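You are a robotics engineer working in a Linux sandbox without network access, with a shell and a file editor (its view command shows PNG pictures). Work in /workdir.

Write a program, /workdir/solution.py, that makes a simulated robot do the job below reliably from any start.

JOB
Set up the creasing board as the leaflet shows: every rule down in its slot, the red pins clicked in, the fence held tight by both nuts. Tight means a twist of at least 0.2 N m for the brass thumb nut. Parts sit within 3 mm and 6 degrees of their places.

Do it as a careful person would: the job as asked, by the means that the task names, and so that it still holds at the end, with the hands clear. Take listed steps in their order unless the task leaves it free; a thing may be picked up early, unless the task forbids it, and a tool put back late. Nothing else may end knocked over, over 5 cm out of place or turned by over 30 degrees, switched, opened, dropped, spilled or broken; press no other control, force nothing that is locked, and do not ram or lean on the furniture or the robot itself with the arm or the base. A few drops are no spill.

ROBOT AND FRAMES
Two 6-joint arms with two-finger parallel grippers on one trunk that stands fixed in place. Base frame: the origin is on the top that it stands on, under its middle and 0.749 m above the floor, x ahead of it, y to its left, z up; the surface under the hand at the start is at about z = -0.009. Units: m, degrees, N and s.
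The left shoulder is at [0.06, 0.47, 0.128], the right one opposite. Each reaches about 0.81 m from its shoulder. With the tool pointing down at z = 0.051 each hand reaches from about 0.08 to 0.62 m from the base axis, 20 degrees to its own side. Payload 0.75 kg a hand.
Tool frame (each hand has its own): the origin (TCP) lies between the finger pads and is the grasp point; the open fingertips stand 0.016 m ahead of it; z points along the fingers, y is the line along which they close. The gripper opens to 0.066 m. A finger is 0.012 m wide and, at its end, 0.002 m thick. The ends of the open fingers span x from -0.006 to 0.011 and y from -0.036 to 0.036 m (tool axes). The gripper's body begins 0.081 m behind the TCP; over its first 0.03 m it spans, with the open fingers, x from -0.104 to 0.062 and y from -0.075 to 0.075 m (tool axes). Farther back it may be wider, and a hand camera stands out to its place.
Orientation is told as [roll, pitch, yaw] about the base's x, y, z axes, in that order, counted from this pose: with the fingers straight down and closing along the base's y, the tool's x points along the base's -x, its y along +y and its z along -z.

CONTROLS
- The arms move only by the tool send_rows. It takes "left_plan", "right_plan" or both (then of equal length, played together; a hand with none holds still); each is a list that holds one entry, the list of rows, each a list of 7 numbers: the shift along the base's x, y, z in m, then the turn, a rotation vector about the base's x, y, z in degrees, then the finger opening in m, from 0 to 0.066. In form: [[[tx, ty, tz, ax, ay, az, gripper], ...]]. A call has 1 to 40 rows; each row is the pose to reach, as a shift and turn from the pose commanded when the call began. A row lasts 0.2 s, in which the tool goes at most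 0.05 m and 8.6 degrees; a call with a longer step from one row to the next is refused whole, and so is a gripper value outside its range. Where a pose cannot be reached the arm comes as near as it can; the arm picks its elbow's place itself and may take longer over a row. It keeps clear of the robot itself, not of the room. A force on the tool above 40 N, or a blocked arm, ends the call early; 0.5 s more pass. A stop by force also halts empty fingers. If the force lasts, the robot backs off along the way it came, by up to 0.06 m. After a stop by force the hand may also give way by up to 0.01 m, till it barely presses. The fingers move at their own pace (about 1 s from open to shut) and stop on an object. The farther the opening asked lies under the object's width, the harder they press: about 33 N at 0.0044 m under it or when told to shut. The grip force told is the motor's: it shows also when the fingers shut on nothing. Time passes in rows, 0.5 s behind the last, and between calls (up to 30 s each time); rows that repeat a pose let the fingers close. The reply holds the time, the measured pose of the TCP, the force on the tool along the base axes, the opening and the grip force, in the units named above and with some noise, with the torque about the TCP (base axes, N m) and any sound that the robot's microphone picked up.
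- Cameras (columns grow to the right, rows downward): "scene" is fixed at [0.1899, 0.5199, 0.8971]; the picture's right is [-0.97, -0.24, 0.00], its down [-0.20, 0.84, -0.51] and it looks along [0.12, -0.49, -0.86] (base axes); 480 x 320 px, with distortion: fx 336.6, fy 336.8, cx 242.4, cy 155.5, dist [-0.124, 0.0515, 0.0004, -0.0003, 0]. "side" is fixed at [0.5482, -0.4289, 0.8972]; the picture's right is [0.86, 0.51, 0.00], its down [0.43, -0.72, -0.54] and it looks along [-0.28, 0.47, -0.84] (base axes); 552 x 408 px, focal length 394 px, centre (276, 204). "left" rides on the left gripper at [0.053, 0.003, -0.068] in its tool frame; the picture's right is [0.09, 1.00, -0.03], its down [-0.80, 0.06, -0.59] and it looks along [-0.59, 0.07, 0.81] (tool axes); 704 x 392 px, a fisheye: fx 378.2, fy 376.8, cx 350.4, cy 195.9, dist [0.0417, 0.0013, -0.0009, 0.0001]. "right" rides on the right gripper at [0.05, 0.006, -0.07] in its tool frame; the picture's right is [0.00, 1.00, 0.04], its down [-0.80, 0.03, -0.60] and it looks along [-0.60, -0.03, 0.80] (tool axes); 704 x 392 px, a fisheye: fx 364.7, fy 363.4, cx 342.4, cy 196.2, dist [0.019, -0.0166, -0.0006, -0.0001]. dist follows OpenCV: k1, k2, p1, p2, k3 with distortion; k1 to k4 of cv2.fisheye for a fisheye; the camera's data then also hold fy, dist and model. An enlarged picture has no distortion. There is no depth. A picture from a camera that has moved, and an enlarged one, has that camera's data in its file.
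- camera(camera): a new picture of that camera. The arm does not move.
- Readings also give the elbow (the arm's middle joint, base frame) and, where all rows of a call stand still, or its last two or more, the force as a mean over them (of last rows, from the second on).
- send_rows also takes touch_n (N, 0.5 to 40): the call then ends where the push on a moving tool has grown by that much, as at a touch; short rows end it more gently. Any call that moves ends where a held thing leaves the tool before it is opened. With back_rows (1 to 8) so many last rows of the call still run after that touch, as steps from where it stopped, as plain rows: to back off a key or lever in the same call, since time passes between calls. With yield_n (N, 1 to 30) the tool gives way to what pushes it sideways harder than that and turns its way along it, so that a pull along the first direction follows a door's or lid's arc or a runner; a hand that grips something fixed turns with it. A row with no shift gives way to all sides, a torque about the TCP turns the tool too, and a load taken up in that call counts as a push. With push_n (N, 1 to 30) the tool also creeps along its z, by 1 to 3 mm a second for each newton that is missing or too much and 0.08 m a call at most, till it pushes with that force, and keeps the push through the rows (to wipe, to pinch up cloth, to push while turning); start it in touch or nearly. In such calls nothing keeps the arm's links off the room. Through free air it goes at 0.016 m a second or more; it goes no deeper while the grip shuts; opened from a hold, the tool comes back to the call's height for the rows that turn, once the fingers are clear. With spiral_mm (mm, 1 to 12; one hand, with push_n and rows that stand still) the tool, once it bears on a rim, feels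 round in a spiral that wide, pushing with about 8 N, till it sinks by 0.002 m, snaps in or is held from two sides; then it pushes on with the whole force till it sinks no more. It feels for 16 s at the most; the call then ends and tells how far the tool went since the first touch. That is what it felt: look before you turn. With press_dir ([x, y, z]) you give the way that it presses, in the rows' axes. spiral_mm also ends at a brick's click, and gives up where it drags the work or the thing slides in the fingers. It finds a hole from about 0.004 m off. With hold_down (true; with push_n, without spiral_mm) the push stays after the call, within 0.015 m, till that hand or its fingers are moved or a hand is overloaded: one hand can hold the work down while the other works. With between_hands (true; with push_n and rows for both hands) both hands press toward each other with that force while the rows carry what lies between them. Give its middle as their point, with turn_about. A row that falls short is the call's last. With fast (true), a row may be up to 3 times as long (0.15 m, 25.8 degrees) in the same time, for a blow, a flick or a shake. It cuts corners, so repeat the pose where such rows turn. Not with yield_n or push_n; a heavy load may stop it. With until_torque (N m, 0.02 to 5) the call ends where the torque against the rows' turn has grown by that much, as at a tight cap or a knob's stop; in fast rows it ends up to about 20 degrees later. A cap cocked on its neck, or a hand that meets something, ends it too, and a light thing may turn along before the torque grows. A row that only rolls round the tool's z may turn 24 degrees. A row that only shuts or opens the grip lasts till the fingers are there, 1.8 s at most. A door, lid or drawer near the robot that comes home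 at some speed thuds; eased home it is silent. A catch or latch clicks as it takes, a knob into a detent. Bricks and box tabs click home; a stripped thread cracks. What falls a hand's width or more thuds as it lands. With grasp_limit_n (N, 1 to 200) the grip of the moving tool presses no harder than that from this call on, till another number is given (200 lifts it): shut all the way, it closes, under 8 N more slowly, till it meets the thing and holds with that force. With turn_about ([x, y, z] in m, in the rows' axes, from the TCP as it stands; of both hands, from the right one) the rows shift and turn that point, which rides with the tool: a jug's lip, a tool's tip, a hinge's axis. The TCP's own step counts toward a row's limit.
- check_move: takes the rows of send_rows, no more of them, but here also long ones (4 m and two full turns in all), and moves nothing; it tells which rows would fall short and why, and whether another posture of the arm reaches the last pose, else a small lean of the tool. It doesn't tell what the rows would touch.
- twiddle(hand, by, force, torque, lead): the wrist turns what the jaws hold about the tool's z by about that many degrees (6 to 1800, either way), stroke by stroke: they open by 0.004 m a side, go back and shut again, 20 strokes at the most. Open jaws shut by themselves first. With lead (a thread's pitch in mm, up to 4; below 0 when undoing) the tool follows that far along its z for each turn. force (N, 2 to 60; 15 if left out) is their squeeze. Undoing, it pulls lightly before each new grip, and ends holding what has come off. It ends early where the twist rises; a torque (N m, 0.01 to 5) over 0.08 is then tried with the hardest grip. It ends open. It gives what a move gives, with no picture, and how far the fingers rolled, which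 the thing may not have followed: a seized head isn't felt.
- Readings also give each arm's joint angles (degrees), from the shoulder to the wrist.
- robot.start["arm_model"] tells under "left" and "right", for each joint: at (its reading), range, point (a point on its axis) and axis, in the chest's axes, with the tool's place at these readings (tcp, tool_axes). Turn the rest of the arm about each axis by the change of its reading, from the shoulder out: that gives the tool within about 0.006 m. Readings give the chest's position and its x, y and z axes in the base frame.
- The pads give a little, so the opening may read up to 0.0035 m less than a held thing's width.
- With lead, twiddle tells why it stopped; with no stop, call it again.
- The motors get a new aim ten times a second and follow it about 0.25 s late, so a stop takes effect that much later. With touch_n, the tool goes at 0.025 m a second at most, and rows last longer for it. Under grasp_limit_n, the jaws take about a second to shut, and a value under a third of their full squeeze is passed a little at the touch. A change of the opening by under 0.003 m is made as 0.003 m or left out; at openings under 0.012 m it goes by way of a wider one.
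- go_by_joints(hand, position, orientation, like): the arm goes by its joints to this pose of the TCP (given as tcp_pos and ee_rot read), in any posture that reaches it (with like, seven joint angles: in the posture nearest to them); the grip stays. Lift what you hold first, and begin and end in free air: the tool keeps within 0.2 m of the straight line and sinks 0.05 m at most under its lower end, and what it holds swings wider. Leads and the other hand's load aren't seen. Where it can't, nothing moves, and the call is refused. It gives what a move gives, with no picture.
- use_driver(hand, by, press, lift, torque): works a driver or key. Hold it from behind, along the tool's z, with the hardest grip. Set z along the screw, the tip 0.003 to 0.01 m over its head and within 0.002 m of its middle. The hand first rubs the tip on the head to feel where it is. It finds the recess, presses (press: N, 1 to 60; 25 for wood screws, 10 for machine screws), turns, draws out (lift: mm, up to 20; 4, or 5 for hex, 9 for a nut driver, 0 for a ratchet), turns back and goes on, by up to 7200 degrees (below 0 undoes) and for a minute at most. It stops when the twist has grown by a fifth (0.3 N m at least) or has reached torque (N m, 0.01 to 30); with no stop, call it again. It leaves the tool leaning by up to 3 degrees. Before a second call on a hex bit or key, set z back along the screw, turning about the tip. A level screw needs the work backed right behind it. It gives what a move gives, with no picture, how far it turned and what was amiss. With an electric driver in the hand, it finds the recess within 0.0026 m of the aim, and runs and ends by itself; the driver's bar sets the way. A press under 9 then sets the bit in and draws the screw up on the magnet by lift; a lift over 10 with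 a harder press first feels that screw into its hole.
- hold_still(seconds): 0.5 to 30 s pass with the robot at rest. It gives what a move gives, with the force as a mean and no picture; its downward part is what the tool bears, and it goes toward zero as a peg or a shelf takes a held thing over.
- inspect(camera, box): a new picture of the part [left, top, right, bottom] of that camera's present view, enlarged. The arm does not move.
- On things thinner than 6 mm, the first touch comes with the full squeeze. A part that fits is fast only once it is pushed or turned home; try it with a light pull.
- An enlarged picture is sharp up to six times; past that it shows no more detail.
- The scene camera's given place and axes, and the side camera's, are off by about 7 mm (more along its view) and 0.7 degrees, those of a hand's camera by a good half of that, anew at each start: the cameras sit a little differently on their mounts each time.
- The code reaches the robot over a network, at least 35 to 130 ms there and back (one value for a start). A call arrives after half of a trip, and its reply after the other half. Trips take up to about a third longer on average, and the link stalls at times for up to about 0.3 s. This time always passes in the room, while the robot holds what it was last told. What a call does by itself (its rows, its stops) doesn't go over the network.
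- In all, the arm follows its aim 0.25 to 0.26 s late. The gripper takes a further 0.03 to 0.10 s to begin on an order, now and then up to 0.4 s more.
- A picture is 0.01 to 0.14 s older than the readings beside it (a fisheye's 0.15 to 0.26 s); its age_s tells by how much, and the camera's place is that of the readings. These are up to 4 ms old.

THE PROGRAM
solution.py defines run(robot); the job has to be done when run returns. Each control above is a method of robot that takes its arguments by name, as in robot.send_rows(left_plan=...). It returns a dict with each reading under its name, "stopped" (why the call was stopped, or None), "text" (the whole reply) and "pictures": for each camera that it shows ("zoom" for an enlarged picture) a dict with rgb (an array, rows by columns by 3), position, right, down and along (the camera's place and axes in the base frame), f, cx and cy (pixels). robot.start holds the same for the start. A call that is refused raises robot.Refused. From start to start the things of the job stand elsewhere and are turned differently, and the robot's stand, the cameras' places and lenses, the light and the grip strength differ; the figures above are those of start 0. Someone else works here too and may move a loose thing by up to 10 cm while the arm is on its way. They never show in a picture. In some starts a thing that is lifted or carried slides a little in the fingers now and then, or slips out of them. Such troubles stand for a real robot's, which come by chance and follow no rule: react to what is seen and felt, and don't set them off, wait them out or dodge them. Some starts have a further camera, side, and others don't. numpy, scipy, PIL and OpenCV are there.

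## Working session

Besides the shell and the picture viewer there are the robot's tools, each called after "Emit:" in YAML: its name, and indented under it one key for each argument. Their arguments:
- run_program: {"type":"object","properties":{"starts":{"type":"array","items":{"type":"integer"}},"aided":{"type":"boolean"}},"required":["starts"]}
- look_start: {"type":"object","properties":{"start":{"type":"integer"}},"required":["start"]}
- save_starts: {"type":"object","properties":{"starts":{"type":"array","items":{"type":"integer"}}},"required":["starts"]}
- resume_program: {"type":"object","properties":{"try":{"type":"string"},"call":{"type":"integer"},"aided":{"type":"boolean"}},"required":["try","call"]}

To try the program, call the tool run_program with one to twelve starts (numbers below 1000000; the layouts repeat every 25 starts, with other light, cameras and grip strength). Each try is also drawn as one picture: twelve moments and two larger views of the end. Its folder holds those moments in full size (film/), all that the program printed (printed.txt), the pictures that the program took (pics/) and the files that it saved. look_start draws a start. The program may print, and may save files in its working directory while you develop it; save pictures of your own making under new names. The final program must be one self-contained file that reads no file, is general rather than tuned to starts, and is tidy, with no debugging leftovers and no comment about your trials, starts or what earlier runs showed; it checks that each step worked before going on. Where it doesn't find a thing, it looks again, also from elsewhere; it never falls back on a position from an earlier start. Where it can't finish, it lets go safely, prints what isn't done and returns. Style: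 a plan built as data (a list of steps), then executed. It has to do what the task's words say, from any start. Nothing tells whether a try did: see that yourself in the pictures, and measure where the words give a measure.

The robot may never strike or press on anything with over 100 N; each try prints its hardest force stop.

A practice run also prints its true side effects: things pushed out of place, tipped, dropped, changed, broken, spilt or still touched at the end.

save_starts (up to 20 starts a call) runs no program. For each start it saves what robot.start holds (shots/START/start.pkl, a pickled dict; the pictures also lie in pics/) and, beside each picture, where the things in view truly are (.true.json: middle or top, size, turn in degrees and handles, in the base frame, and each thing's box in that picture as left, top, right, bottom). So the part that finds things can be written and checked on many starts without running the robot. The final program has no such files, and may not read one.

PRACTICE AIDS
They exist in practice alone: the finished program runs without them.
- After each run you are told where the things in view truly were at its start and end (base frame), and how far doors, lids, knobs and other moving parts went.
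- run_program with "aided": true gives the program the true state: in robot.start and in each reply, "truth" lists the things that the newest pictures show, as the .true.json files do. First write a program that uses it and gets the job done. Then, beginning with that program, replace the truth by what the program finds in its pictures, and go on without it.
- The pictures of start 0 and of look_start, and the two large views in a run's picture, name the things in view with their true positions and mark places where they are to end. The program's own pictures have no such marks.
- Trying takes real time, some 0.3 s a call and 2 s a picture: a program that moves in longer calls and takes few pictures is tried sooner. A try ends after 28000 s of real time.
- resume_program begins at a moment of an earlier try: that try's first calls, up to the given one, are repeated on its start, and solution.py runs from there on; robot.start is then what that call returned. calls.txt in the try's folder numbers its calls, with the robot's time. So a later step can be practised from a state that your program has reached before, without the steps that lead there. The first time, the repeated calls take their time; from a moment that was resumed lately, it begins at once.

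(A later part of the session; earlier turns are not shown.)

Emit:
run_program:
  starts: [21,10,15,6,1,13,2,14]
  aided: true

```text
start 21: the program ran to its end; ended at 2304 s after 1808 calls; force stops 0; side effects: none; picture: runs/028_start21/film.png
truly, at the start (base frame, m): creasing board middle [0.379, 0.076, 0.018], turned -94.0 degrees; long creasing rule middle [0.308, 0.335, 0.014], turned 85.0 degrees; long creasing rule middle [0.274, 0.338, 0.014], turned 85.0 degrees; medium creasing rule middle [0.243, 0.371, 0.014], turned 85.0 degrees; medium creasing rule middle [0.204, 0.314, 0.014], turned 85.0 degrees; short creasing rule middle [0.235, 0.282, 0.014], turned 85.0 degrees; short creasing rule middle [0.212, 0.404, 0.014], turned 85.0 degrees; short creasing rule middle [0.176, 0.387, 0.014], turned 85.0 degrees; short creasing rule middle [0.169, 0.307, 0.014], turned 85.0 degrees; blue fence bar middle [0.366, -0.109, 0.004], turned -12.0 degrees; red side pin middle [0.326, -0.156, 0.002], turned 150.0 degrees; brass thumb nut middle [0.145, -0.092, 0.002], turned -171.0 degrees; red side pin middle [0.413, -0.16, 0.002], turned 43.0 degrees; brass thumb nut middle [0.15, -0.285, 0.002], turned 0.0 degrees; slotted rule holder middle [0.24, 0.341, 0.003], turned -95.0 degrees; pin holder middle [0.38, -0.225, 0.004], turned -94.0 degrees
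truly, at the end (base frame, m): creasing board middle [0.378, 0.076, 0.018], turned -94.0 degrees; long creasing rule middle [0.308, 0.08, 0.013], turned 87.0 degrees; long creasing rule middle [0.408, 0.074, 0.013], turned 87.0 degrees; medium creasing rule middle [0.354, 0.002, 0.013], turned 176.0 degrees; medium creasing rule middle [0.363, 0.152, 0.013], turned 176.0 degrees; short creasing rule middle [0.29, 0.157, 0.013], turned 176.0 degrees; short creasing rule middle [0.28, 0.007, 0.013], turned 176.0 degrees; short creasing rule middle [0.427, -0.002, 0.013], turned -3.0 degrees; short creasing rule middle [0.437, 0.147, 0.013], turned 177.0 degrees; blue fence bar middle [0.48, 0.07, 0.022], turned 86.0 degrees; red side pin middle [0.326, 0.195, 0.018], turned -138.0 degrees; brass thumb nut middle [0.484, 0.13, 0.038], turned 175.0 degrees; red side pin middle [0.405, 0.19, 0.018], turned -121.0 degrees; brass thumb nut middle [0.476, 0.01, 0.038], turned -136.0 degrees; pink layer cake middle [0.29, -0.412, 0.018], turned 86.0 degrees; green coconut cake middle [0.226, -0.408, 0.02], turned 86.0 degrees
The creasing board is set up.

start 10: the program ran to its end; ended at 2742 s after 2092 calls; force stops 0; side effects: none; picture: runs/028_start10/film.png
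truly, at the start (base frame, m): creasing board middle [0.371, 0.054, 0.02], turned -92.0 degrees; long creasing rule middle [0.329, 0.307, 0.017], turned 76.0 degrees; long creasing rule middle [0.296, 0.315, 0.017], turned 76.0 degrees; medium creasing rule middle [0.27, 0.353, 0.017], turned 76.0 degrees; medium creasing rule middle [0.223, 0.303, 0.017], turned 76.0 degrees; short creasing rule middle [0.248, 0.265, 0.017], turned 76.0 degrees; short creasing rule middle [0.244, 0.39, 0.017], turned 76.0 degrees; short creasing rule middle [0.207, 0.379, 0.017], turned 76.0 degrees; short creasing rule middle [0.187, 0.301, 0.017], turned 76.0 degrees; blue fence bar middle [0.374, -0.166, 0.007], turned 179.0 degrees; red side pin middle [0.352, -0.271, 0.005], turned 69.0 degrees; brass thumb nut middle [0.217, -0.201, 0.005], turned -38.0 degrees; red side pin middle [0.482, -0.268, 0.005], turned -75.0 degrees; brass thumb nut middle [0.28, -0.247, 0.005], turned 141.0 degrees; pin holder middle [0.36, -0.229, 0.007], turned 85.0 degrees; slotted rule holder middle [0.262, 0.324, 0.006], turned -104.0 degrees
truly, at the end (base frame, m): creasing board middle [0.364, 0.047, 0.02], turned -95.0 degrees; long creasing rule middle [0.294, 0.054, 0.016], turned 85.0 degrees; long creasing rule middle [0.393, 0.044, 0.016], turned 85.0 degrees; medium creasing rule middle [0.351, 0.124, 0.016], turned 175.0 degrees; medium creasing rule middle [0.337, -0.025, 0.016], turned -5.0 degrees; short creasing rule middle [0.277, 0.131, 0.016], turned 175.0 degrees; short creasing rule middle [0.263, -0.019, 0.016], turned 175.0 degrees; short creasing rule middle [0.41, -0.032, 0.016], turned -5.0 degrees; short creasing rule middle [0.425, 0.117, 0.016], turned 175.0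 degrees; blue fence bar middle [0.465, 0.037, 0.025], turned -95.0 degrees; red side pin middle [0.394, 0.16, 0.021], turned -140.0 degrees; brass thumb nut middle [0.459, -0.022, 0.041], turned -66.0 degrees; red side pin middle [0.315, 0.167, 0.021], turned -151.0 degrees; brass thumb nut middle [0.471, 0.097, 0.041], turned -126.0 degrees; green coconut cake middle [0.252, -0.462, 0.022], turned 96.0 degrees; pink layer cake middle [0.316, -0.456, 0.021], turned 96.0 degrees
Setback: no loose long rule is to be seen
Setback: the red pin is no longer where it was
The creasing board is set up.

start 15: the program ran to its end; ended at 2353 s after 1833 calls; force stops 0; side effects: none; picture: runs/028_start15/film.png
truly, at the start (base frame, m): creasing board middle [0.377, 0.056, 0.013], turned -97.0 degrees; long creasing rule middle [0.466, 0.347, 0.009], turned 78.0 degrees; long creasing rule middle [0.432, 0.354, 0.009], turned 78.0 degrees; medium creasing rule middle [0.405, 0.39, 0.009], turned 78.0 degrees; medium creasing rule middle [0.36, 0.338, 0.009], turned 78.0 degrees; short creasing rule middle [0.387, 0.302, 0.009], turned 78.0 degrees; short creasing rule middle [0.378, 0.426, 0.009], turned 78.0 degrees; short creasing rule middle [0.34, 0.413, 0.009], turned 78.0 degrees; short creasing rule middle [0.324, 0.335, 0.009], turned 78.0 degrees; blue fence bar middle [0.167, -0.242, 0.0], turned -123.0 degrees; red side pin middle [0.336, -0.107, -0.002], turned 108.0 degrees; brass thumb nut middle [0.302, -0.157, -0.002], turned 113.0 degrees; red side pin middle [0.484, -0.138, -0.002], turned -146.0 degrees; brass thumb nut middle [0.227, -0.128, -0.002], turned -76.0 degrees; slotted rule holder middle [0.399, 0.361, -0.001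], turned -102.0 degrees; pin holder middle [0.414, -0.241, 0.0], turned -67.0 degrees
truly, at the end (base frame, m): creasing board middle [0.374, 0.054, 0.013], turned -99.0 degrees; long creasing rule middle [0.404, 0.049, 0.008], turned 81.0 degrees; long creasing rule middle [0.305, 0.065, 0.008], turned 81.0 degrees; medium creasing rule middle [0.366, 0.131, 0.008], turned 171.0 degrees; medium creasing rule middle [0.343, -0.017, 0.008], turned -9.0 degrees; short creasing rule middle [0.293, 0.142, 0.008], turned 171.0 degrees; short creasing rule middle [0.44, 0.119, 0.008], turned -9.0 degrees; short creasing rule middle [0.416, -0.029, 0.008], turned -9.0 degrees; short creasing rule middle [0.27, -0.006, 0.008], turned 171.0 degrees; blue fence bar middle [0.475, 0.037, 0.018], turned 80.0 degrees; red side pin middle [0.333, 0.177, 0.014], turned -144.0 degrees; brass thumb nut middle [0.484, 0.097, 0.033], turned 169.0 degrees; red side pin middle [0.412, 0.164, 0.014], turned 66.0 degrees; brass thumb nut middle [0.466, -0.021, 0.034], turned -102.0 degrees; pink layer cake middle [0.271, -0.453, 0.014], turned 101.0 degrees; green coconut cake middle [0.208, -0.419, 0.015], turned 91.0 degrees
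Setback: the red pin is no longer where it was
The creasing board is set up.

start 6: the program ran to its end; ended at 2053 s after 1606 calls; force stops 1, the hardest at 40 N; side effects: none; picture: runs/028_start6/film.png
truly, at the start (base frame, m): creasing board middle [0.368, 0.108, 0.022], turned -95.0 degrees; long creasing rule middle [0.479, 0.404, 0.019], turned 99.0 degrees; long creasing rule middle [0.445, 0.398, 0.019], turned 99.0 degrees; medium creasing rule middle [0.407, 0.423, 0.019], turned 99.0 degrees; medium creasing rule middle [0.383, 0.358, 0.019], turned 99.0 degrees; short creasing rule middle [0.421, 0.334, 0.019], turned 99.0 degrees; short creasing rule middle [0.369, 0.447, 0.019], turned 99.0 degrees; short creasing rule middle [0.338, 0.422, 0.019], turned 99.0 degrees; short creasing rule middle [0.351, 0.343, 0.019], turned 99.0 degrees; blue fence bar middle [0.344, -0.066, 0.009], turned -2.0 degrees; red side pin middle [0.355, -0.272, 0.007], turned -89.0 degrees; brass thumb nut middle [0.25, -0.128, 0.007], turned 114.0 degrees; red side pin middle [0.42, -0.121, 0.007], turned 91.0 degrees; brass thumb nut middle [0.143, -0.233, 0.007], turned 9.0 degrees; pin holder middle [0.394, -0.186, 0.009], turned -124.0 degrees; slotted rule holder middle [0.411, 0.393, 0.008], turned -81.0 degrees
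truly, at the end (base frame, m): creasing board middle [0.368, 0.108, 0.022], turned -95.0 degrees; long creasing rule middle [0.398, 0.105, 0.018], turned 85.0 degrees; long creasing rule middle [0.298, 0.114, 0.018], turned 85.0 degrees; medium creasing rule middle [0.355, 0.184, 0.018], turned 175.0 degrees; medium creasing rule middle [0.342, 0.035, 0.018], turned 175.0 degrees; short creasing rule middle [0.429, 0.178, 0.018], turned 175.0 degrees; short creasing rule middle [0.416, 0.028, 0.018], turned -5.0 degrees; short creasing rule middle [0.268, 0.041, 0.018], turned 175.0 degrees; short creasing rule middle [0.281, 0.191, 0.018], turned 175.0 degrees; blue fence bar middle [0.47, 0.099, 0.027], turned -95.0 degrees; red side pin middle [0.398, 0.22, 0.023], turned -125.0 degrees; brass thumb nut middle [0.464, 0.039, 0.043], turned 144.0 degrees; red side pin middle [0.319, 0.228, 0.023], turned -111.0 degrees; brass thumb nut middle [0.475, 0.158, 0.043], turned 54.0 degrees; green coconut cake middle [0.267, -0.434, 0.024], turned 81.0 degrees; green coconut cake middle [0.279, -0.369, 0.024], turned 81.0 degrees
Setback: the left arm: stopped in row 3 (left hand): the force on the tool passed its limit at 40 N (the readings are from after the stop); the commanded pose is now the measured one
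The creasing board is set up.

start 1: the program ran to its end; ended at 2305 s after 1838 calls; force stops 0; side effects: none; picture: runs/028_start1/film.png
truly, at the start (base frame, m): creasing board middle [0.341, 0.054, 0.015], turned -90.0 degrees; long creasing rule middle [0.362, 0.308, 0.012], turned 87.0 degrees; long creasing rule middle [0.328, 0.31, 0.012], turned 87.0 degrees; medium creasing rule middle [0.295, 0.342, 0.012], turned 87.0 degrees; medium creasing rule middle [0.258, 0.284, 0.012], turned 87.0 degrees; short creasing rule middle [0.291, 0.252, 0.012], turned 87.0 degrees; short creasing rule middle [0.263, 0.374, 0.012], turned 87.0 degrees; short creasing rule middle [0.228, 0.355, 0.012], turned 87.0 degrees; short creasing rule middle [0.224, 0.276, 0.012], turned 87.0 degrees; blue fence bar middle [0.318, -0.156, 0.002], turned 1.0 degrees; red side pin middle [0.39, -0.286, 0.0], turned -39.0 degrees; brass thumb nut middle [0.171, -0.265, 0.0], turned -36.0 degrees; red side pin middle [0.486, -0.218, 0.0], turned 154.0 degrees; brass thumb nut middle [0.275, -0.357, 0.0], turned 28.0 degrees; slotted rule holder middle [0.293, 0.312, 0.001], turned -93.0 degrees; pin holder middle [0.391, -0.229, 0.002], turned -89.0 degrees
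truly, at the end (base frame, m): creasing board middle [0.34, 0.054, 0.015], turned -90.0 degrees; long creasing rule middle [0.27, 0.054, 0.011], turned 90.0 degrees; long creasing rule middle [0.37, 0.054, 0.011], turned 90.0 degrees; medium creasing rule middle [0.321, -0.021, 0.011], turned 0.0 degrees; medium creasing rule middle [0.321, 0.129, 0.011], turned -180.0 degrees; short creasing rule middle [0.247, 0.129, 0.011], turned -180.0 degrees; short creasing rule middle [0.246, -0.021, 0.011], turned -180.0 degrees; short creasing rule middle [0.394, -0.021, 0.011], turned 180.0 degrees; short creasing rule middle [0.395, 0.129, 0.011], turned -180.0 degrees; blue fence bar middle [0.443, 0.054, 0.02], turned -90.0 degrees; red side pin middle [0.28, 0.169, 0.016], turned -131.0 degrees; brass thumb nut middle [0.442, -0.006, 0.036], turned -75.0 degrees; red side pin middle [0.36, 0.169, 0.016], turned -119.0 degrees; brass thumb nut middle [0.442, 0.114, 0.036], turned 29.0 degrees; green coconut cake middle [0.265, -0.446, 0.017], turned 91.0 degrees; pink layer cake middle [0.329, -0.445, 0.016], turned 91.0 degrees
Setback: the right arm: stopped in row 5 (right hand): the held thing left the tool; the commanded pose is now the measured one
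The creasing board is set up.

start 13: the program ran to its end; ended at 2207 s after 1678 calls; force stops 0; side effects: none; picture: runs/028_start13/film.png
truly, at the start (base frame, m): creasing board middle [0.259, 0.124, 0.014], turned 99.0 degrees; long creasing rule middle [0.388, 0.46, 0.011], turned 105.0 degrees; long creasing rule middle [0.355, 0.451, 0.011], turned 105.0 degrees; medium creasing rule middle [0.315, 0.471, 0.011], turned 105.0 degrees; medium creasing rule middle [0.298, 0.404, 0.011], turned 105.0 degrees; short creasing rule middle [0.338, 0.384, 0.011], turned 105.0 degrees; short creasing rule middle [0.274, 0.491, 0.011], turned 105.0 degrees; short creasing rule middle [0.246, 0.463, 0.011], turned 105.0 degrees; short creasing rule middle [0.267, 0.385, 0.011], turned 105.0 degrees; blue fence bar middle [0.331, -0.048, 0.001], turned 15.0 degrees; red side pin middle [0.434, -0.127, -0.001], turned 19.0 degrees; brass thumb nut middle [0.294, -0.129, -0.001], turned -151.0 degrees; red side pin middle [0.458, -0.042, -0.001], turned 111.0 degrees; brass thumb nut middle [0.226, -0.262, -0.001], turned -27.0 degrees; pin holder middle [0.455, -0.193, 0.001], turned -30.0 degrees; slotted rule holder middle [0.322, 0.442, 0.0], turned -75.0 degrees
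truly, at the end (base frame, m): creasing board middle [0.259, 0.124, 0.014], turned 99.0 degrees; long creasing rule middle [0.328, 0.134, 0.01], turned 99.0 degrees; long creasing rule middle [0.23, 0.12, 0.01], turned 99.0 degrees; medium creasing rule middle [0.268, 0.201, 0.01], turned -171.0 degrees; medium creasing rule middle [0.291, 0.053, 0.01], turned -171.0 degrees; short creasing rule middle [0.341, 0.213, 0.01], turned -171.0 degrees; short creasing rule middle [0.363, 0.064, 0.01], turned -171.0 degrees; short creasing rule middle [0.217, 0.042, 0.01], turned -171.0 degrees; short creasing rule middle [0.194, 0.19, 0.01], turned -171.0 degrees; blue fence bar middle [0.159, 0.108, 0.019], turned 99.0 degrees; red side pin middle [0.257, 0.008, 0.015], turned -157.0 degrees; brass thumb nut middle [0.149, 0.168, 0.035], turned 37.0 degrees; red side pin middle [0.336, 0.02, 0.015], turned 116.0 degrees; brass thumb nut middle [0.168, 0.049, 0.035], turned -22.0 degrees; green coconut cake middle [0.27, -0.427, 0.016], turned 95.0 degrees; green coconut cake middle [0.249, -0.357, 0.016], turned 102.0 degrees
Setback: the red pin is no longer where it was
Setback: the fence does not go into its place
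The creasing board is set up.

start 2: the program ran to its end; ended at 2240 s after 1712 calls; force stops 0; side effects: none; picture: runs/028_start2/film.png
truly, at the start (base frame, m): 
truly, at the end (base frame, m): creasing board middle [0.369, 0.035, 0.019], turned 99.0 degrees; long creasing rule middle [0.339, 0.031, 0.014], turned 99.0 degrees; long creasing rule middle [0.438, 0.046, 0.014], turned -81.0 degrees; medium creasing rule middle [0.377, 0.113, 0.014], turned -171.0 degrees; medium creasing rule middle [0.4, -0.035, 0.014], turned 9.0 degrees; short creasing rule middle [0.304, 0.101, 0.014], turned -171.0 degrees; short creasing rule middle [0.45, 0.124, 0.014], turned 9.0 degrees; short creasing rule middle [0.473, -0.024, 0.014], turned -171.0 degrees; short creasing rule middle [0.327, -0.047, 0.014], turned 9.0 degrees; blue fence bar middle [0.269, 0.019, 0.023], turned 99.0 degrees; red side pin middle [0.446, -0.069, 0.019], turned -148.0 degrees; brass thumb nut middle [0.277, -0.04, 0.039], turned 71.0 degrees; red side pin middle [0.367, -0.081, 0.019], turned -144.0 degrees; brass thumb nut middle [0.258, 0.079, 0.039], turned -20.0 degrees; green coconut cake middle [0.302, -0.444, 0.021], turned 94.0 degrees; pink layer cake middle [0.365, -0.44, 0.019], turned 94.0 degrees
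The creasing board is set up.

start 14: the program ran to its end; ended at 2083 s after 1451 calls; force stops 0; side effects: none; picture: runs/028_start14/film.png
truly, at the start (base frame, m): 
truly, at the end (base frame, m): creasing board middle [0.303, 0.046, 0.015], turned -88.0 degrees; long creasing rule middle [0.233, 0.043, 0.011], turned 92.0 degrees; long creasing rule middle [0.333, 0.046, 0.011], turned 92.0 degrees; medium creasing rule middle [0.281, 0.12, 0.011], turned -178.0 degrees; medium creasing rule middle [0.285, -0.03, 0.011], turned -178.0 degrees; short creasing rule middle [0.207, 0.118, 0.011], turned -178.0 degrees; short creasing rule middle [0.211, -0.032, 0.011], turned 2.0 degrees; short creasing rule middle [0.36, -0.028, 0.011], turned 2.0 degrees; short creasing rule middle [0.354, 0.122, 0.011], turned -178.0 degrees; blue fence bar middle [0.405, 0.048, 0.02], turned 91.0 degrees; red side pin middle [0.32, 0.161, 0.016], turned -119.0 degrees; brass thumb nut middle [0.15, -0.364, 0.0], turned 49.0 degrees; red side pin middle [0.24, 0.159, 0.016], turned -170.0 degrees; brass thumb nut middle [0.407, -0.011, 0.036], turned -122.0 degrees; pink layer cake middle [0.293, -0.441, 0.016], turned 79.0 degrees; green coconut cake middle [0.23, -0.428, 0.018], turned 79.0 degrees
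Setback: the thumb nut is no longer where it was
Setback: no hand can get at the thumb nut
Setback: no hand can get at the thumb nut
Setback: no hand can get at the thumb nut
Setback: no hand can get at the thumb nut
Setback: no hand can get at the thumb nut
Setback: no hand can get at the thumb nut
Setback: no hand can get at the thumb nut
Setback: no hand can get at the thumb nut
Setback: no hand can get at the thumb nut
Setback: no hand can get at the thumb nut
Setback: no hand can get at the thumb nut
Setback: no hand can get at the thumb nut
Setback: no hand can get at the thumb nut
Setback: no hand can get at the thumb nut
Setback: no hand can get at the thumb nut
Not done: both thumb nuts tight
```

```bash
cd /workdir && ls && wc -l src/*.py
```

```text
build.py
exp
pics
runs
shots
solution.py
src
start0
tools
v
  144 src/10_geometry.py
  219 src/20_pictures.py
  218 src/30_arm.py
  106 src/40_board.py
  234 src/45_parts.py
  114 src/50_calibration.py
  351 src/60_bench.py
  429 src/70_handling.py
   88 src/90_plan.py
 1903 total
```

```bash
cd /workdir && cat src/70_handling.py
```

```text
# ---------------------------------------------------------------------------------- choosing holds

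# Where a part can wait for the other hand or for a better hold; a pin is laid down there.
STOPOVERS = (RULE_PLACES + [Place(NUT, shift(mm(x, -20, 7))) for x in (-108, -40, 0, 40, 108)]
             + [Place(FENCE, shift(mm(0, y, 21))) for y in (-94, -40, 0)]
             + [Place(PIN, flat(mm(x, -20, z), yaw) @ turn(Y, lean))
                for x in (-35, 35) for yaw in (0, 180) for z, lean in ((15, 40), (7, 90))])
STOPOVER_COST = 24
HANDOVER_COST = 30
HOVER = 0.035
NO_WAY = (np.inf, None)


@dataclass(eq=False)
class Load:
    """A part in a hand: where it is to go, the hold that was meant, and its pose in the tool frame."""
    target: Place
    hold: Hold
    pose: np.ndarray

    @property
    def kind(self):
        return self.target.kind


def opening_for(hold):
    return max(hold.width + (0.010 if hold.takes else 0.014), 0.02)


def awkwardness(bench, arm, tool, rise=HOVER):
    """A cost, about in degrees of lean, of coming straight down to this tool pose."""
    lean = 180 - tilt(tool)
    if lean > 42 or not arm.reaches(lifted(tool, rise), -2):
        return np.inf
    joints, room = arm.joints_for(tool), bench.room(arm, tool)
    if room < 0 or abs(joints[5]) > 162 or not arm.reaches(tool):
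        return np.inf
    return lean + 0.02 * abs(joints[5]) + max(0, 55 - joints[2]) + 1500 * max(0, 0.02 - room)


def crowding(pictures, kind, pose):
    """Makes a function that tells how much of the fingers' way down no picture shows to be free."""
    maps = []
    for picture in pictures:
        hues = cv2.GaussianBlur(picture.channel(chroma), (0, 0), 2)
        own = np.any([picture.silhouette(solid, 5) for solid in kind.at(pose)], 0)
        near = np.any([picture.silhouette(solid, 50) for solid in kind.at(pose)], 0) & ~own
        maps.append(np.float32(own | (norm(hues - np.median(hues[near], 0), axis=2) < 10)))
    finger = np.array([corners(mm(-4 - 0.36 * h, 0, 15.5 - h), mm(11 + 0.2 * h, 4 + 0.44 * h, 15.5 - h)) for h in (3, 12, 25, 45)])

    def cost(tool, opening):
        points = apply(tool, np.hstack([(finger + opening / 2 * Y) * [1, side, 1] for side in (-1, 1)]))
        free = [np.multiply(*picture.read(image, picture.project(points))) for picture, image in zip(pictures, maps)]
        return (1 - np.max(free, 0)).mean(1) @ [120, 70, 40, 25] if free else 0.0

    return cost


def grasps(bench, kind, pose, pictures=()):
    """For each arm and hold that can get at a part: the cost, and the best of the part's equal poses."""
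    def cost(arm, hold, tool):
        awkward = awkwardness(bench, arm, tool)
        if awkward == np.inf:
            return awkward
        scraping = max(0, floor - apply(tool, np.vstack(finger_solids(opening_for(hold))))[:, 2].min())
        failures = sum(norm(difference(tool, other) / spread(15, 15, 12, 12)) < 1 for other in bench.tried)
        return hold.cost + awkward / 2 + crowded(tool, opening_for(hold)) + 10 * scraping / MM + 10 * failures

    crowded, floor = crowding(pictures, kind, pose), np.vstack(kind.at(pose))[:, 2].min()
    poses = [pose @ symmetry for symmetry in kind.symmetries]
    options = [(*min(((cost(arm, hold, pose @ hold.tool), pose) for pose in poses), key=first), arm, hold)
               for arm in bench.arms for hold in kind.holds]
    return [option for option in options if option[0] < np.inf]


def best_seat(bench, arm, hold, place):
    """The cost of setting a part that is held so in a place, and the best of its equal poses there."""
    poses = [bench.board.pose @ place.pose @ symmetry for symmetry in place.kind.symmetries]
    return min(((awkwardness(bench, arm, pose @ hold.tool, place.entry + HOVER), pose) for pose in poses), key=first)


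def delivery_costs(bench):
    """Makes a function that tells the cost of bringing a held part to a place, with any handovers."""
    @cache
    def cost(arm, hold, place):
        direct = best_seat(bench, arm, hold, place)[0]
        if direct < np.inf or not hold.takes:
            return direct
        return HANDOVER_COST + min(cost(bench.other(arm), take, place) for take in hold.takes)

    return cost


def next_leg(bench, place, pose, pictures):
    """The part's pose, the arm and the hold to take it by, and its target: its place or a stopover."""
    def cheapest(options, target):
        legs = [(cost + delivery(arm, hold, target), (pose, arm, hold, target)) for cost, pose, arm, hold in options]
        return min(legs, key=first, default=NO_WAY)

    kind, delivery = place.kind, delivery_costs(bench)
    options = grasps(bench, kind, pose, pictures)
    best = cheapest(options, place)
    for stopover in STOPOVERS:
        if stopover.kind is kind and stopover not in [place, *bench.filled] and best[0] > STOPOVER_COST:
            cost, leg = cheapest(options, stopover)
            if cost + STOPOVER_COST < best[0]:
                onward, _ = cheapest(grasps(bench, kind, bench.board.pose @ stopover.pose), place)
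                best = min(best, (cost + STOPOVER_COST + onward, leg), key=first)
    if best[0] == np.inf:
        raise Trouble(f"no hand can get at the {kind.name}")
    dbg('leg', best[0], best[1][1].side, kind.holds.index(best[1][2]), 'place' if best[1][3] is place else best[1][3].pose[:3, 3] * 1000)
    return best[1]


# ---------------------------------------------------------------------------------------- handling

HOLDER_LEEWAY = 0.043
MISSES = [mm(x, y, 0) for x, y in ((0, 0), (0, 0), (1.6, 0), (-1.6, 0), (0, 1.2), (0, -1.2),
                                   (3.2, 0), (-3.2, 0), (0, 2.2), (0, -2.2), (4.8, 0), (-4.8, 0))]


def is_standing_rule(kind, hold):
    """Seen from above, such a rule shows no more than its top edge."""
    return kind in RULES.values() and not hold.takes


def grips(arm, hold):
    return max(hold.width - 0.0035, 0.0003) < arm.width < hold.width + 0.0015


def close_on(arm, kind, pose, hold):
    """Shuts the fingers on a part, which squares it up between them, and gives its pose in the tool frame."""
    arm.grip(0.0)
    offset = untwist(inv(arm.pose) @ pose @ hold.tool)
    dbg('close', arm.width * 1000, six(offset))
    if not grips(arm, hold):
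        raise Trouble(f"the fingers did not get the {kind.name}")
    return twist(offset * [1, 0, 1, 0, 1, 0]) @ inv(hold.tool)


def second_look(arm, kind, pose, hold):
    """The part's pose as the hand that hovers over it sees it."""
    pictures = [arm.look(pose[:3, 3], kind.radius + 0.04)]
    if is_standing_rule(kind, hold):
        there = fit_crest(pictures, kind, pose if pose[2, 2] > 0 else pose @ ON_HEAD) is not None
    else:
        up = abs(pose[2, :3])
        fit = fit_part(pictures, kind.edges, pose, np.r_[MM * (1.2 - up), np.degrees(0.0007 / kind.radius) * (0.1 + up)])
        note(hover=kind.name, pose=pose, fit=fit.pose, support=fit.support)
        dbg('hover', fit.matched, fit.support, six(difference(fit.pose, pose)))
        there, pose = fit.support > 0.45, fit.pose
    if not there:
        raise Trouble(f"the {kind.name} is no longer where it was")
    return pose


def take_hold(bench, arm, kind, pose, hold):
    """Comes down on a part, with narrower fingers if they are held up, and gives its pose in their grip."""
    arm.opening = opening_for(hold)
    bench.travel(arm, lifted(pose @ hold.tool, HOVER))
    pose = second_look(arm, kind, pose, hold)
    if arm.lower(pose @ hold.tool, 0.018) > MM:
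        arm.relax()
        arm.grip(hold.width + 0.004)
        if arm.creep(pose @ hold.tool) > 0.0045:
            raise Trouble(f"the fingers do not get down beside the {kind.name}")
    return close_on(arm, kind, pose, hold)


def holder_slide(bench):
    """The least slide of the holder after which the rules in it are clear of the arm's own base."""
    def cost(slide):
        moved = shift(slide) @ bench.holder.pose
        outline = apply(moved, holder_edges(Z)[:, :3])
        room = min(bench.board.distance(outline) - 0.006, -bench.beyond_leaflet(outline).max() - 0.01,
                   HOLDER_LEEWAY - norm(difference(moved, bench.holder_home)[:3]))
        lack = ARM_BASE + 0.02 - min(base_distance(bench, moved @ place.pose) for place in bench.stock)
        return np.inf if slide.any() and room < 0 else norm(slide) + 4 * max(0, lack)

    return min(0.004 * grid((-11, -11), (12, 12), 1).reshape(-1, 3), key=cost)


def pick(bench, place, pose, pictures):
    """Lifts a part for its next leg. A rule first draws its holder along if the other rules need that."""
    pose, arm, hold, target = next_leg(bench, place, pose, pictures)
    bench.tried.append(pose @ hold.tool)
    arm.load = Load(target, hold, take_hold(bench, arm, place.kind, pose, hold))
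    count = len(bench.stock)
    bench.stock = [slot for slot in bench.stock if slot.kind is not place.kind or hold.takes
                   or norm(difference(bench.holder.pose @ slot.pose, pose)[:3]) > 0.02]
    note(stock=[HOLDER_PLACES.index(p) for p in bench.stock])
    if 0 < len(bench.stock) < count:
        slide = holder_slide(bench)
        dbg('slide', slide * 1000) if slide.any() else 0  #dev
        arm.creep(shift(slide) @ arm.pose, unit(slide), push=30)
    arm.move(lifted(arm.pose, 0.022), pace=0.005)


def release(arm):
    """Lets the arm go slack, opens the fingers and lifts them off."""
    arm.load = None
    arm.relax()
    arm.grip(min(arm.width + 0.013, OPEN))
    arm.move(lifted(arm.pose, 0.025), pace=0.008)


def see_load(arm):
    """Feels whether the part is still in the fingers, and looks how it sits in them now."""
    load = arm.load
    if not grips(arm, load.hold):
        raise Trouble(f"the {load.kind.name} has slipped")
    expected, closing = arm.pose @ load.pose, abs(load.pose[1, :3])
    if is_standing_rule(load.kind, load.hold):
        arm.look(expected[:3, 3], load.kind.radius + 0.025); note(load=load.kind.name, pose=expected)  #dev
        return
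    leeway = np.r_[MM * (2.2 - 2 * closing), 0.7 + 3 * closing]
    fit = fit_part([arm.look(expected[:3, 3], load.kind.radius + 0.025)], load.kind.edges, expected, leeway)
    note(load=load.kind.name, pose=expected, fit=fit.pose, support=fit.support)
    dbg('load', arm.width * 1000, fit.matched, fit.support, six(untwist(inv(expected) @ fit.pose)))
    if fit.support > 0.5:
        load.pose = inv(arm.pose) @ fit.pose


def meeting(bench, giver):
    """Where the part is to be held out, and the other hand's hold. The two hands meet in a V."""
    taker, load, delivery = bench.other(giver), giver.load, delivery_costs(bench)
    best = NO_WAY
    for take in load.hold.takes:
        cost = delivery(taker, take, load.target)
        giving, taking = load.hold.tool[:3, 2], take.tool[:3, 2]
        vee = np.eye(4)
        vee[:3, :3] = unit(np.array([giving - taking, np.cross(giving, taking), -giving - taking]))
        for bearing in range(30, 151, 15) if cost < best[0] else ():
            part = flat([0.25, 0, bench.table + 0.14], bearing * taker.mirror) @ vee
            offer = part @ inv(load.pose)
            poses = [(arm, pose @ shift(back * Z)) for arm, pose in ((giver, offer), (taker, part @ take.tool)) for back in (0, -0.07)]
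            margin = min(arm.margin(pose) for arm, pose in poses)
            if margin > 5 and min(bench.room(arm, pose) for arm, pose in poses) > 0.02:
                best = min(best, (cost + max(0, 25 - margin), (offer, take)), key=first)
    if best[1] is None:
        put_down(bench, giver)
        raise Trouble("the hands cannot meet")
    return best[1]


def hand_over(bench, giver):
    """Passes the part to the other hand, which takes it from another side."""
    taker, load = bench.other(giver), giver.load
    offer, take = meeting(bench, giver)
    bench.travel(giver, offer)
    see_load(giver)
    pose = giver.pose @ load.pose
    taker.opening = opening_for(take)
    bench.travel(taker, pose @ take.tool @ shift(-0.07 * Z), alone=False)
    picture = taker.look(pose[:3, 3], load.kind.radius + 0.03)
    picture = picture.without([apply(giver.pose, solid) for solid in finger_solids(giver.width)], 6)
    fit = fit_part([picture], load.kind.edges, pose, spread(1.5, 0.5, 1, 0.5))
    note(offered=load.kind.name, pose=pose, fit=fit.pose, support=fit.support)
    dbg('offered', fit.matched, fit.support, six(untwist(inv(pose) @ fit.pose)))
    pose = fit.pose if fit.support > 0.45 else pose
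    grasp = pose @ take.tool
    taker.move(grasp @ shift(-0.028 * Z), pace=0.012)
    if taker.creep(grasp, grasp[:3, 2], push=22) > 0.003:
        raise Trouble("the taking hand was held up")
    taker.load, giver.load = Load(load.target, take, close_on(taker, load.kind, pose, take)), None
    giver.grip(opening_for(load.hold))
    giver.move(giver.pose @ shift(-0.02 * Z), giver.pose @ shift(-0.07 * Z), pace=0.012)
    return taker


def insert(bench, arm):
    """Lowers the held part onto its target, a little aside each time, until it has entered."""
    load, place = arm.load, arm.load.target
    target = inv(bench.board.pose) @ best_seat(bench, arm, load.hold, place)[1]

    def hover():
        bench.travel(arm, lifted(bench.board.pose @ target @ inv(load.pose), place.entry + HOVER))

    for attempt, miss in enumerate(MISSES):
        hover()
        see_load(arm)
        if not bench.track(bench.board, arm.look().without(load.kind.at(arm.pose @ load.pose), 8)):
            bench.locate(bench.board, arm)
            hover()
        seat = bench.board.pose @ target @ shift(miss) @ inv(load.pose)
        left = arm.lower(lifted(seat, -0.004), place.entry + 0.016) - 0.004
        dbg('INSERT', load.kind.name, attempt, left * 1000)
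        depth_known = attempt < 4 and not place.catch
        if left < 0.004 or (left < (place.entry + max(place.catch, 0.005)) / 2 and not depth_known):
            return True
        arm.move(lifted(arm.pose, 0.015), pace=0.008)
    return False


def put_down(bench, arm):
    """Lays the held part on the middle of the board."""
    pose = bench.vantage(arm, apply(bench.board.pose, mm(0, -20, 0)), 0.08)
    bench.travel(arm, pose)
    arm.creep(lifted(pose, -0.07))
    bench.remember(arm.pose @ arm.load.pose)
    release(arm)


def deliver(bench, arm):
    """Brings the held part to its target and lets it go."""
    target = arm.load.target
    while arm.load.hold.takes and best_seat(bench, arm, arm.load.hold, target)[0] == np.inf:
        arm = hand_over(bench, arm)
    if not insert(bench, arm):
        put_down(bench, arm)
        raise Trouble(f"the {target.kind.name} does not go into its place")
    bench.lead = target.pose
    bench.tried.clear()
    release(arm)


def recover(bench):
    """Frees the hands after a trouble. A part that is still held as meant is kept for two more tries."""
    for arm in sorted(bench.arms, key=lambda arm: arm.load is not None):
        if arm.parked:
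            continue
        arm.relax()
        if arm.load and arm.width < 0.0004:
            lost, arm.load = arm.pose @ arm.load.pose, None
            bench.remember(lifted(lost, bench.table + 0.015 - lost[2, 3]))
        if not arm.load:
            arm.grip(max(arm.opening, min(arm.width + 0.013, OPEN)))
        back = arm.pose @ shift(-0.05 * Z)
        if arm.reaches(back, -4):
            arm.move(back, pace=0.008)
        if arm.load and not (grips(arm, arm.load.hold) and bench.setbacks % 3):
            put_down(bench, arm)
        bench.park(arm)


# --------------------------------------------------------------------------------------- fastening

PITCH = 0.001
# By so much the fingers are pressed apart when they ride up on the corners of a nut that no longer turns.
RIDE_UP = 0.00035
# Torques about the tool's axis in N m, as read: the wrist's friction adds up to a tenth.
SNUG, TIGHT, FIRM = 0.17, 0.32, 0.40


def click_in(bench, place, pose):
    """Presses on a pin's head with the shut fingertips, ever harder, until it is heard to snap in."""
    options = [(*best_seat(bench, arm, hold, place), arm, hold) for arm in bench.arms for hold in PIN.holds]
    _, seat, arm, hold = min(options, key=first)
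    beyond = lifted(seat @ hold.tool, 0.007)
    arm.opening = 0.0
    bench.travel(arm, lifted(beyond, place.catch + HOVER))
    arm.lower(beyond, place.catch + 0.014)
    for push in range(10, 35, 3):
        if any("snap" in arm.sounds for arm in bench.arms):
            break
        arm.creep(beyond, push=push, stride=0.002)
    arm.creep(beyond, stride=0.002)
    dbg('CLICK', [a.sounds for a in bench.arms], push)
    arm.relax()
    arm.move(lifted(arm.pose, 0.025), pace=0.008)


def best_stroke(bench, pose, snug):
    """The nut's pose to begin at, the arm, the hold and the sweep of the handiest clockwise stroke.

    A loose nut asks for a long stroke, a snug one for an upright hand.
    """
    best = NO_WAY
    poses = [pose @ turn(Z, -angle) for angle in range(0, 360, 15)]
    for arm, hold in itertools.product(bench.arms, NUT.holds):
        costs, lean = [awkwardness(bench, arm, pose @ hold.tool) for pose in poses], 180 - tilt(hold.tool)
        for begin, steps in itertools.product(range(0, len(poses), 2), range(2, 21)):
            cost = np.roll(costs, -begin)[:steps + 1].max() + (lean if snug else 180 / steps) + 3 * arm.parked
            best = min(best, (cost, (poses[begin], arm, hold, 15 * steps)), key=first)
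    if best[1] is None:
        raise Trouble("no hand can turn the thumb nut")
    return best[1]


def screwed(pose, centre, angle):
    """A pose after a clockwise turn down the thread."""
    return flat(centre - angle / 360 * PITCH * Z, -angle) @ shift(-centre) @ pose


def felt_twist(arm):
    return -arm.torque @ arm.chain.forward(arm.joints)[:3, 2]


def run_down(arm, centre, sweep, slack):
    """Turns the gripped nut, feeling it once the slack is used up. Tells how far, and whether it came snug."""
    begin, width, angle, snug = arm.pose, arm.width, 0.0, False
    while angle < sweep and not snug:
        end = min(max(slack, angle + 15), sweep)
        angles = np.linspace(end, angle, int((end - angle) // 30) + 1, endpoint=False)[::-1]
        arm.move(*(screwed(begin, centre, angle) for angle in angles), free=False)
        angle, snug = end, felt_twist(arm) > SNUG or arm.width > width + RIDE_UP
        dbg('   turn', angle, felt_twist(arm), arm.width * 1000) if snug else 0  #dev
    return angle, snug


def wring(arm, centre):
    """Turns the gripped nut bit by bit until it is firm or the fingers slip, and tells the twist that it bore."""
    width, twists = arm.width, [0.0, 0.0]
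    while len(twists) < 15 and min(twists[-2:]) < FIRM and arm.width < width + RIDE_UP:
        arm.nudge(difference(screwed(arm.pose, centre, 3 if twists[-1] < TIGHT else 1.5), arm.pose))
        twists.append(felt_twist(arm))
        dbg('   wring', twists[-1], arm.width * 1000, arm.aim - arm.joints, arm.force)
    return np.minimum(twists[1:], twists[:-1]).max()


def screw_tight(bench, place, pose):
    """Runs a nut down its stud, stroke by stroke, and wrings it until it has been felt to be tight at two grips."""
    slack, snug, proofs = (bench.height_over(place, pose) - 0.0018) / PITCH * 360, False, 0
    for _ in range(60):
        pose, arm, hold, sweep = best_stroke(bench, flat(pose[:3, 3], heading(pose[:3, 0])), snug)
        grip = take_hold(bench, arm, NUT, pose, hold)
        centre = (arm.pose @ grip)[:3, 3]
        if snug:
            borne = wring(arm, centre)
            snug, proofs = borne > SNUG, proofs + (borne > TIGHT)
        else:
            turned, snug = run_down(arm, centre, sweep, slack)
            slack -= turned
        pose = arm.pose @ grip
        dbg('stroke', arm.side, NUT.holds.index(hold), sweep, slack, snug, proofs, (pose - bench.board.pose @ place.pose)[:3, 3] * 1000, arm.force)
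        release(arm)
        if proofs == 2:
            return
    raise Trouble("the thumb nut does not come tight")
```

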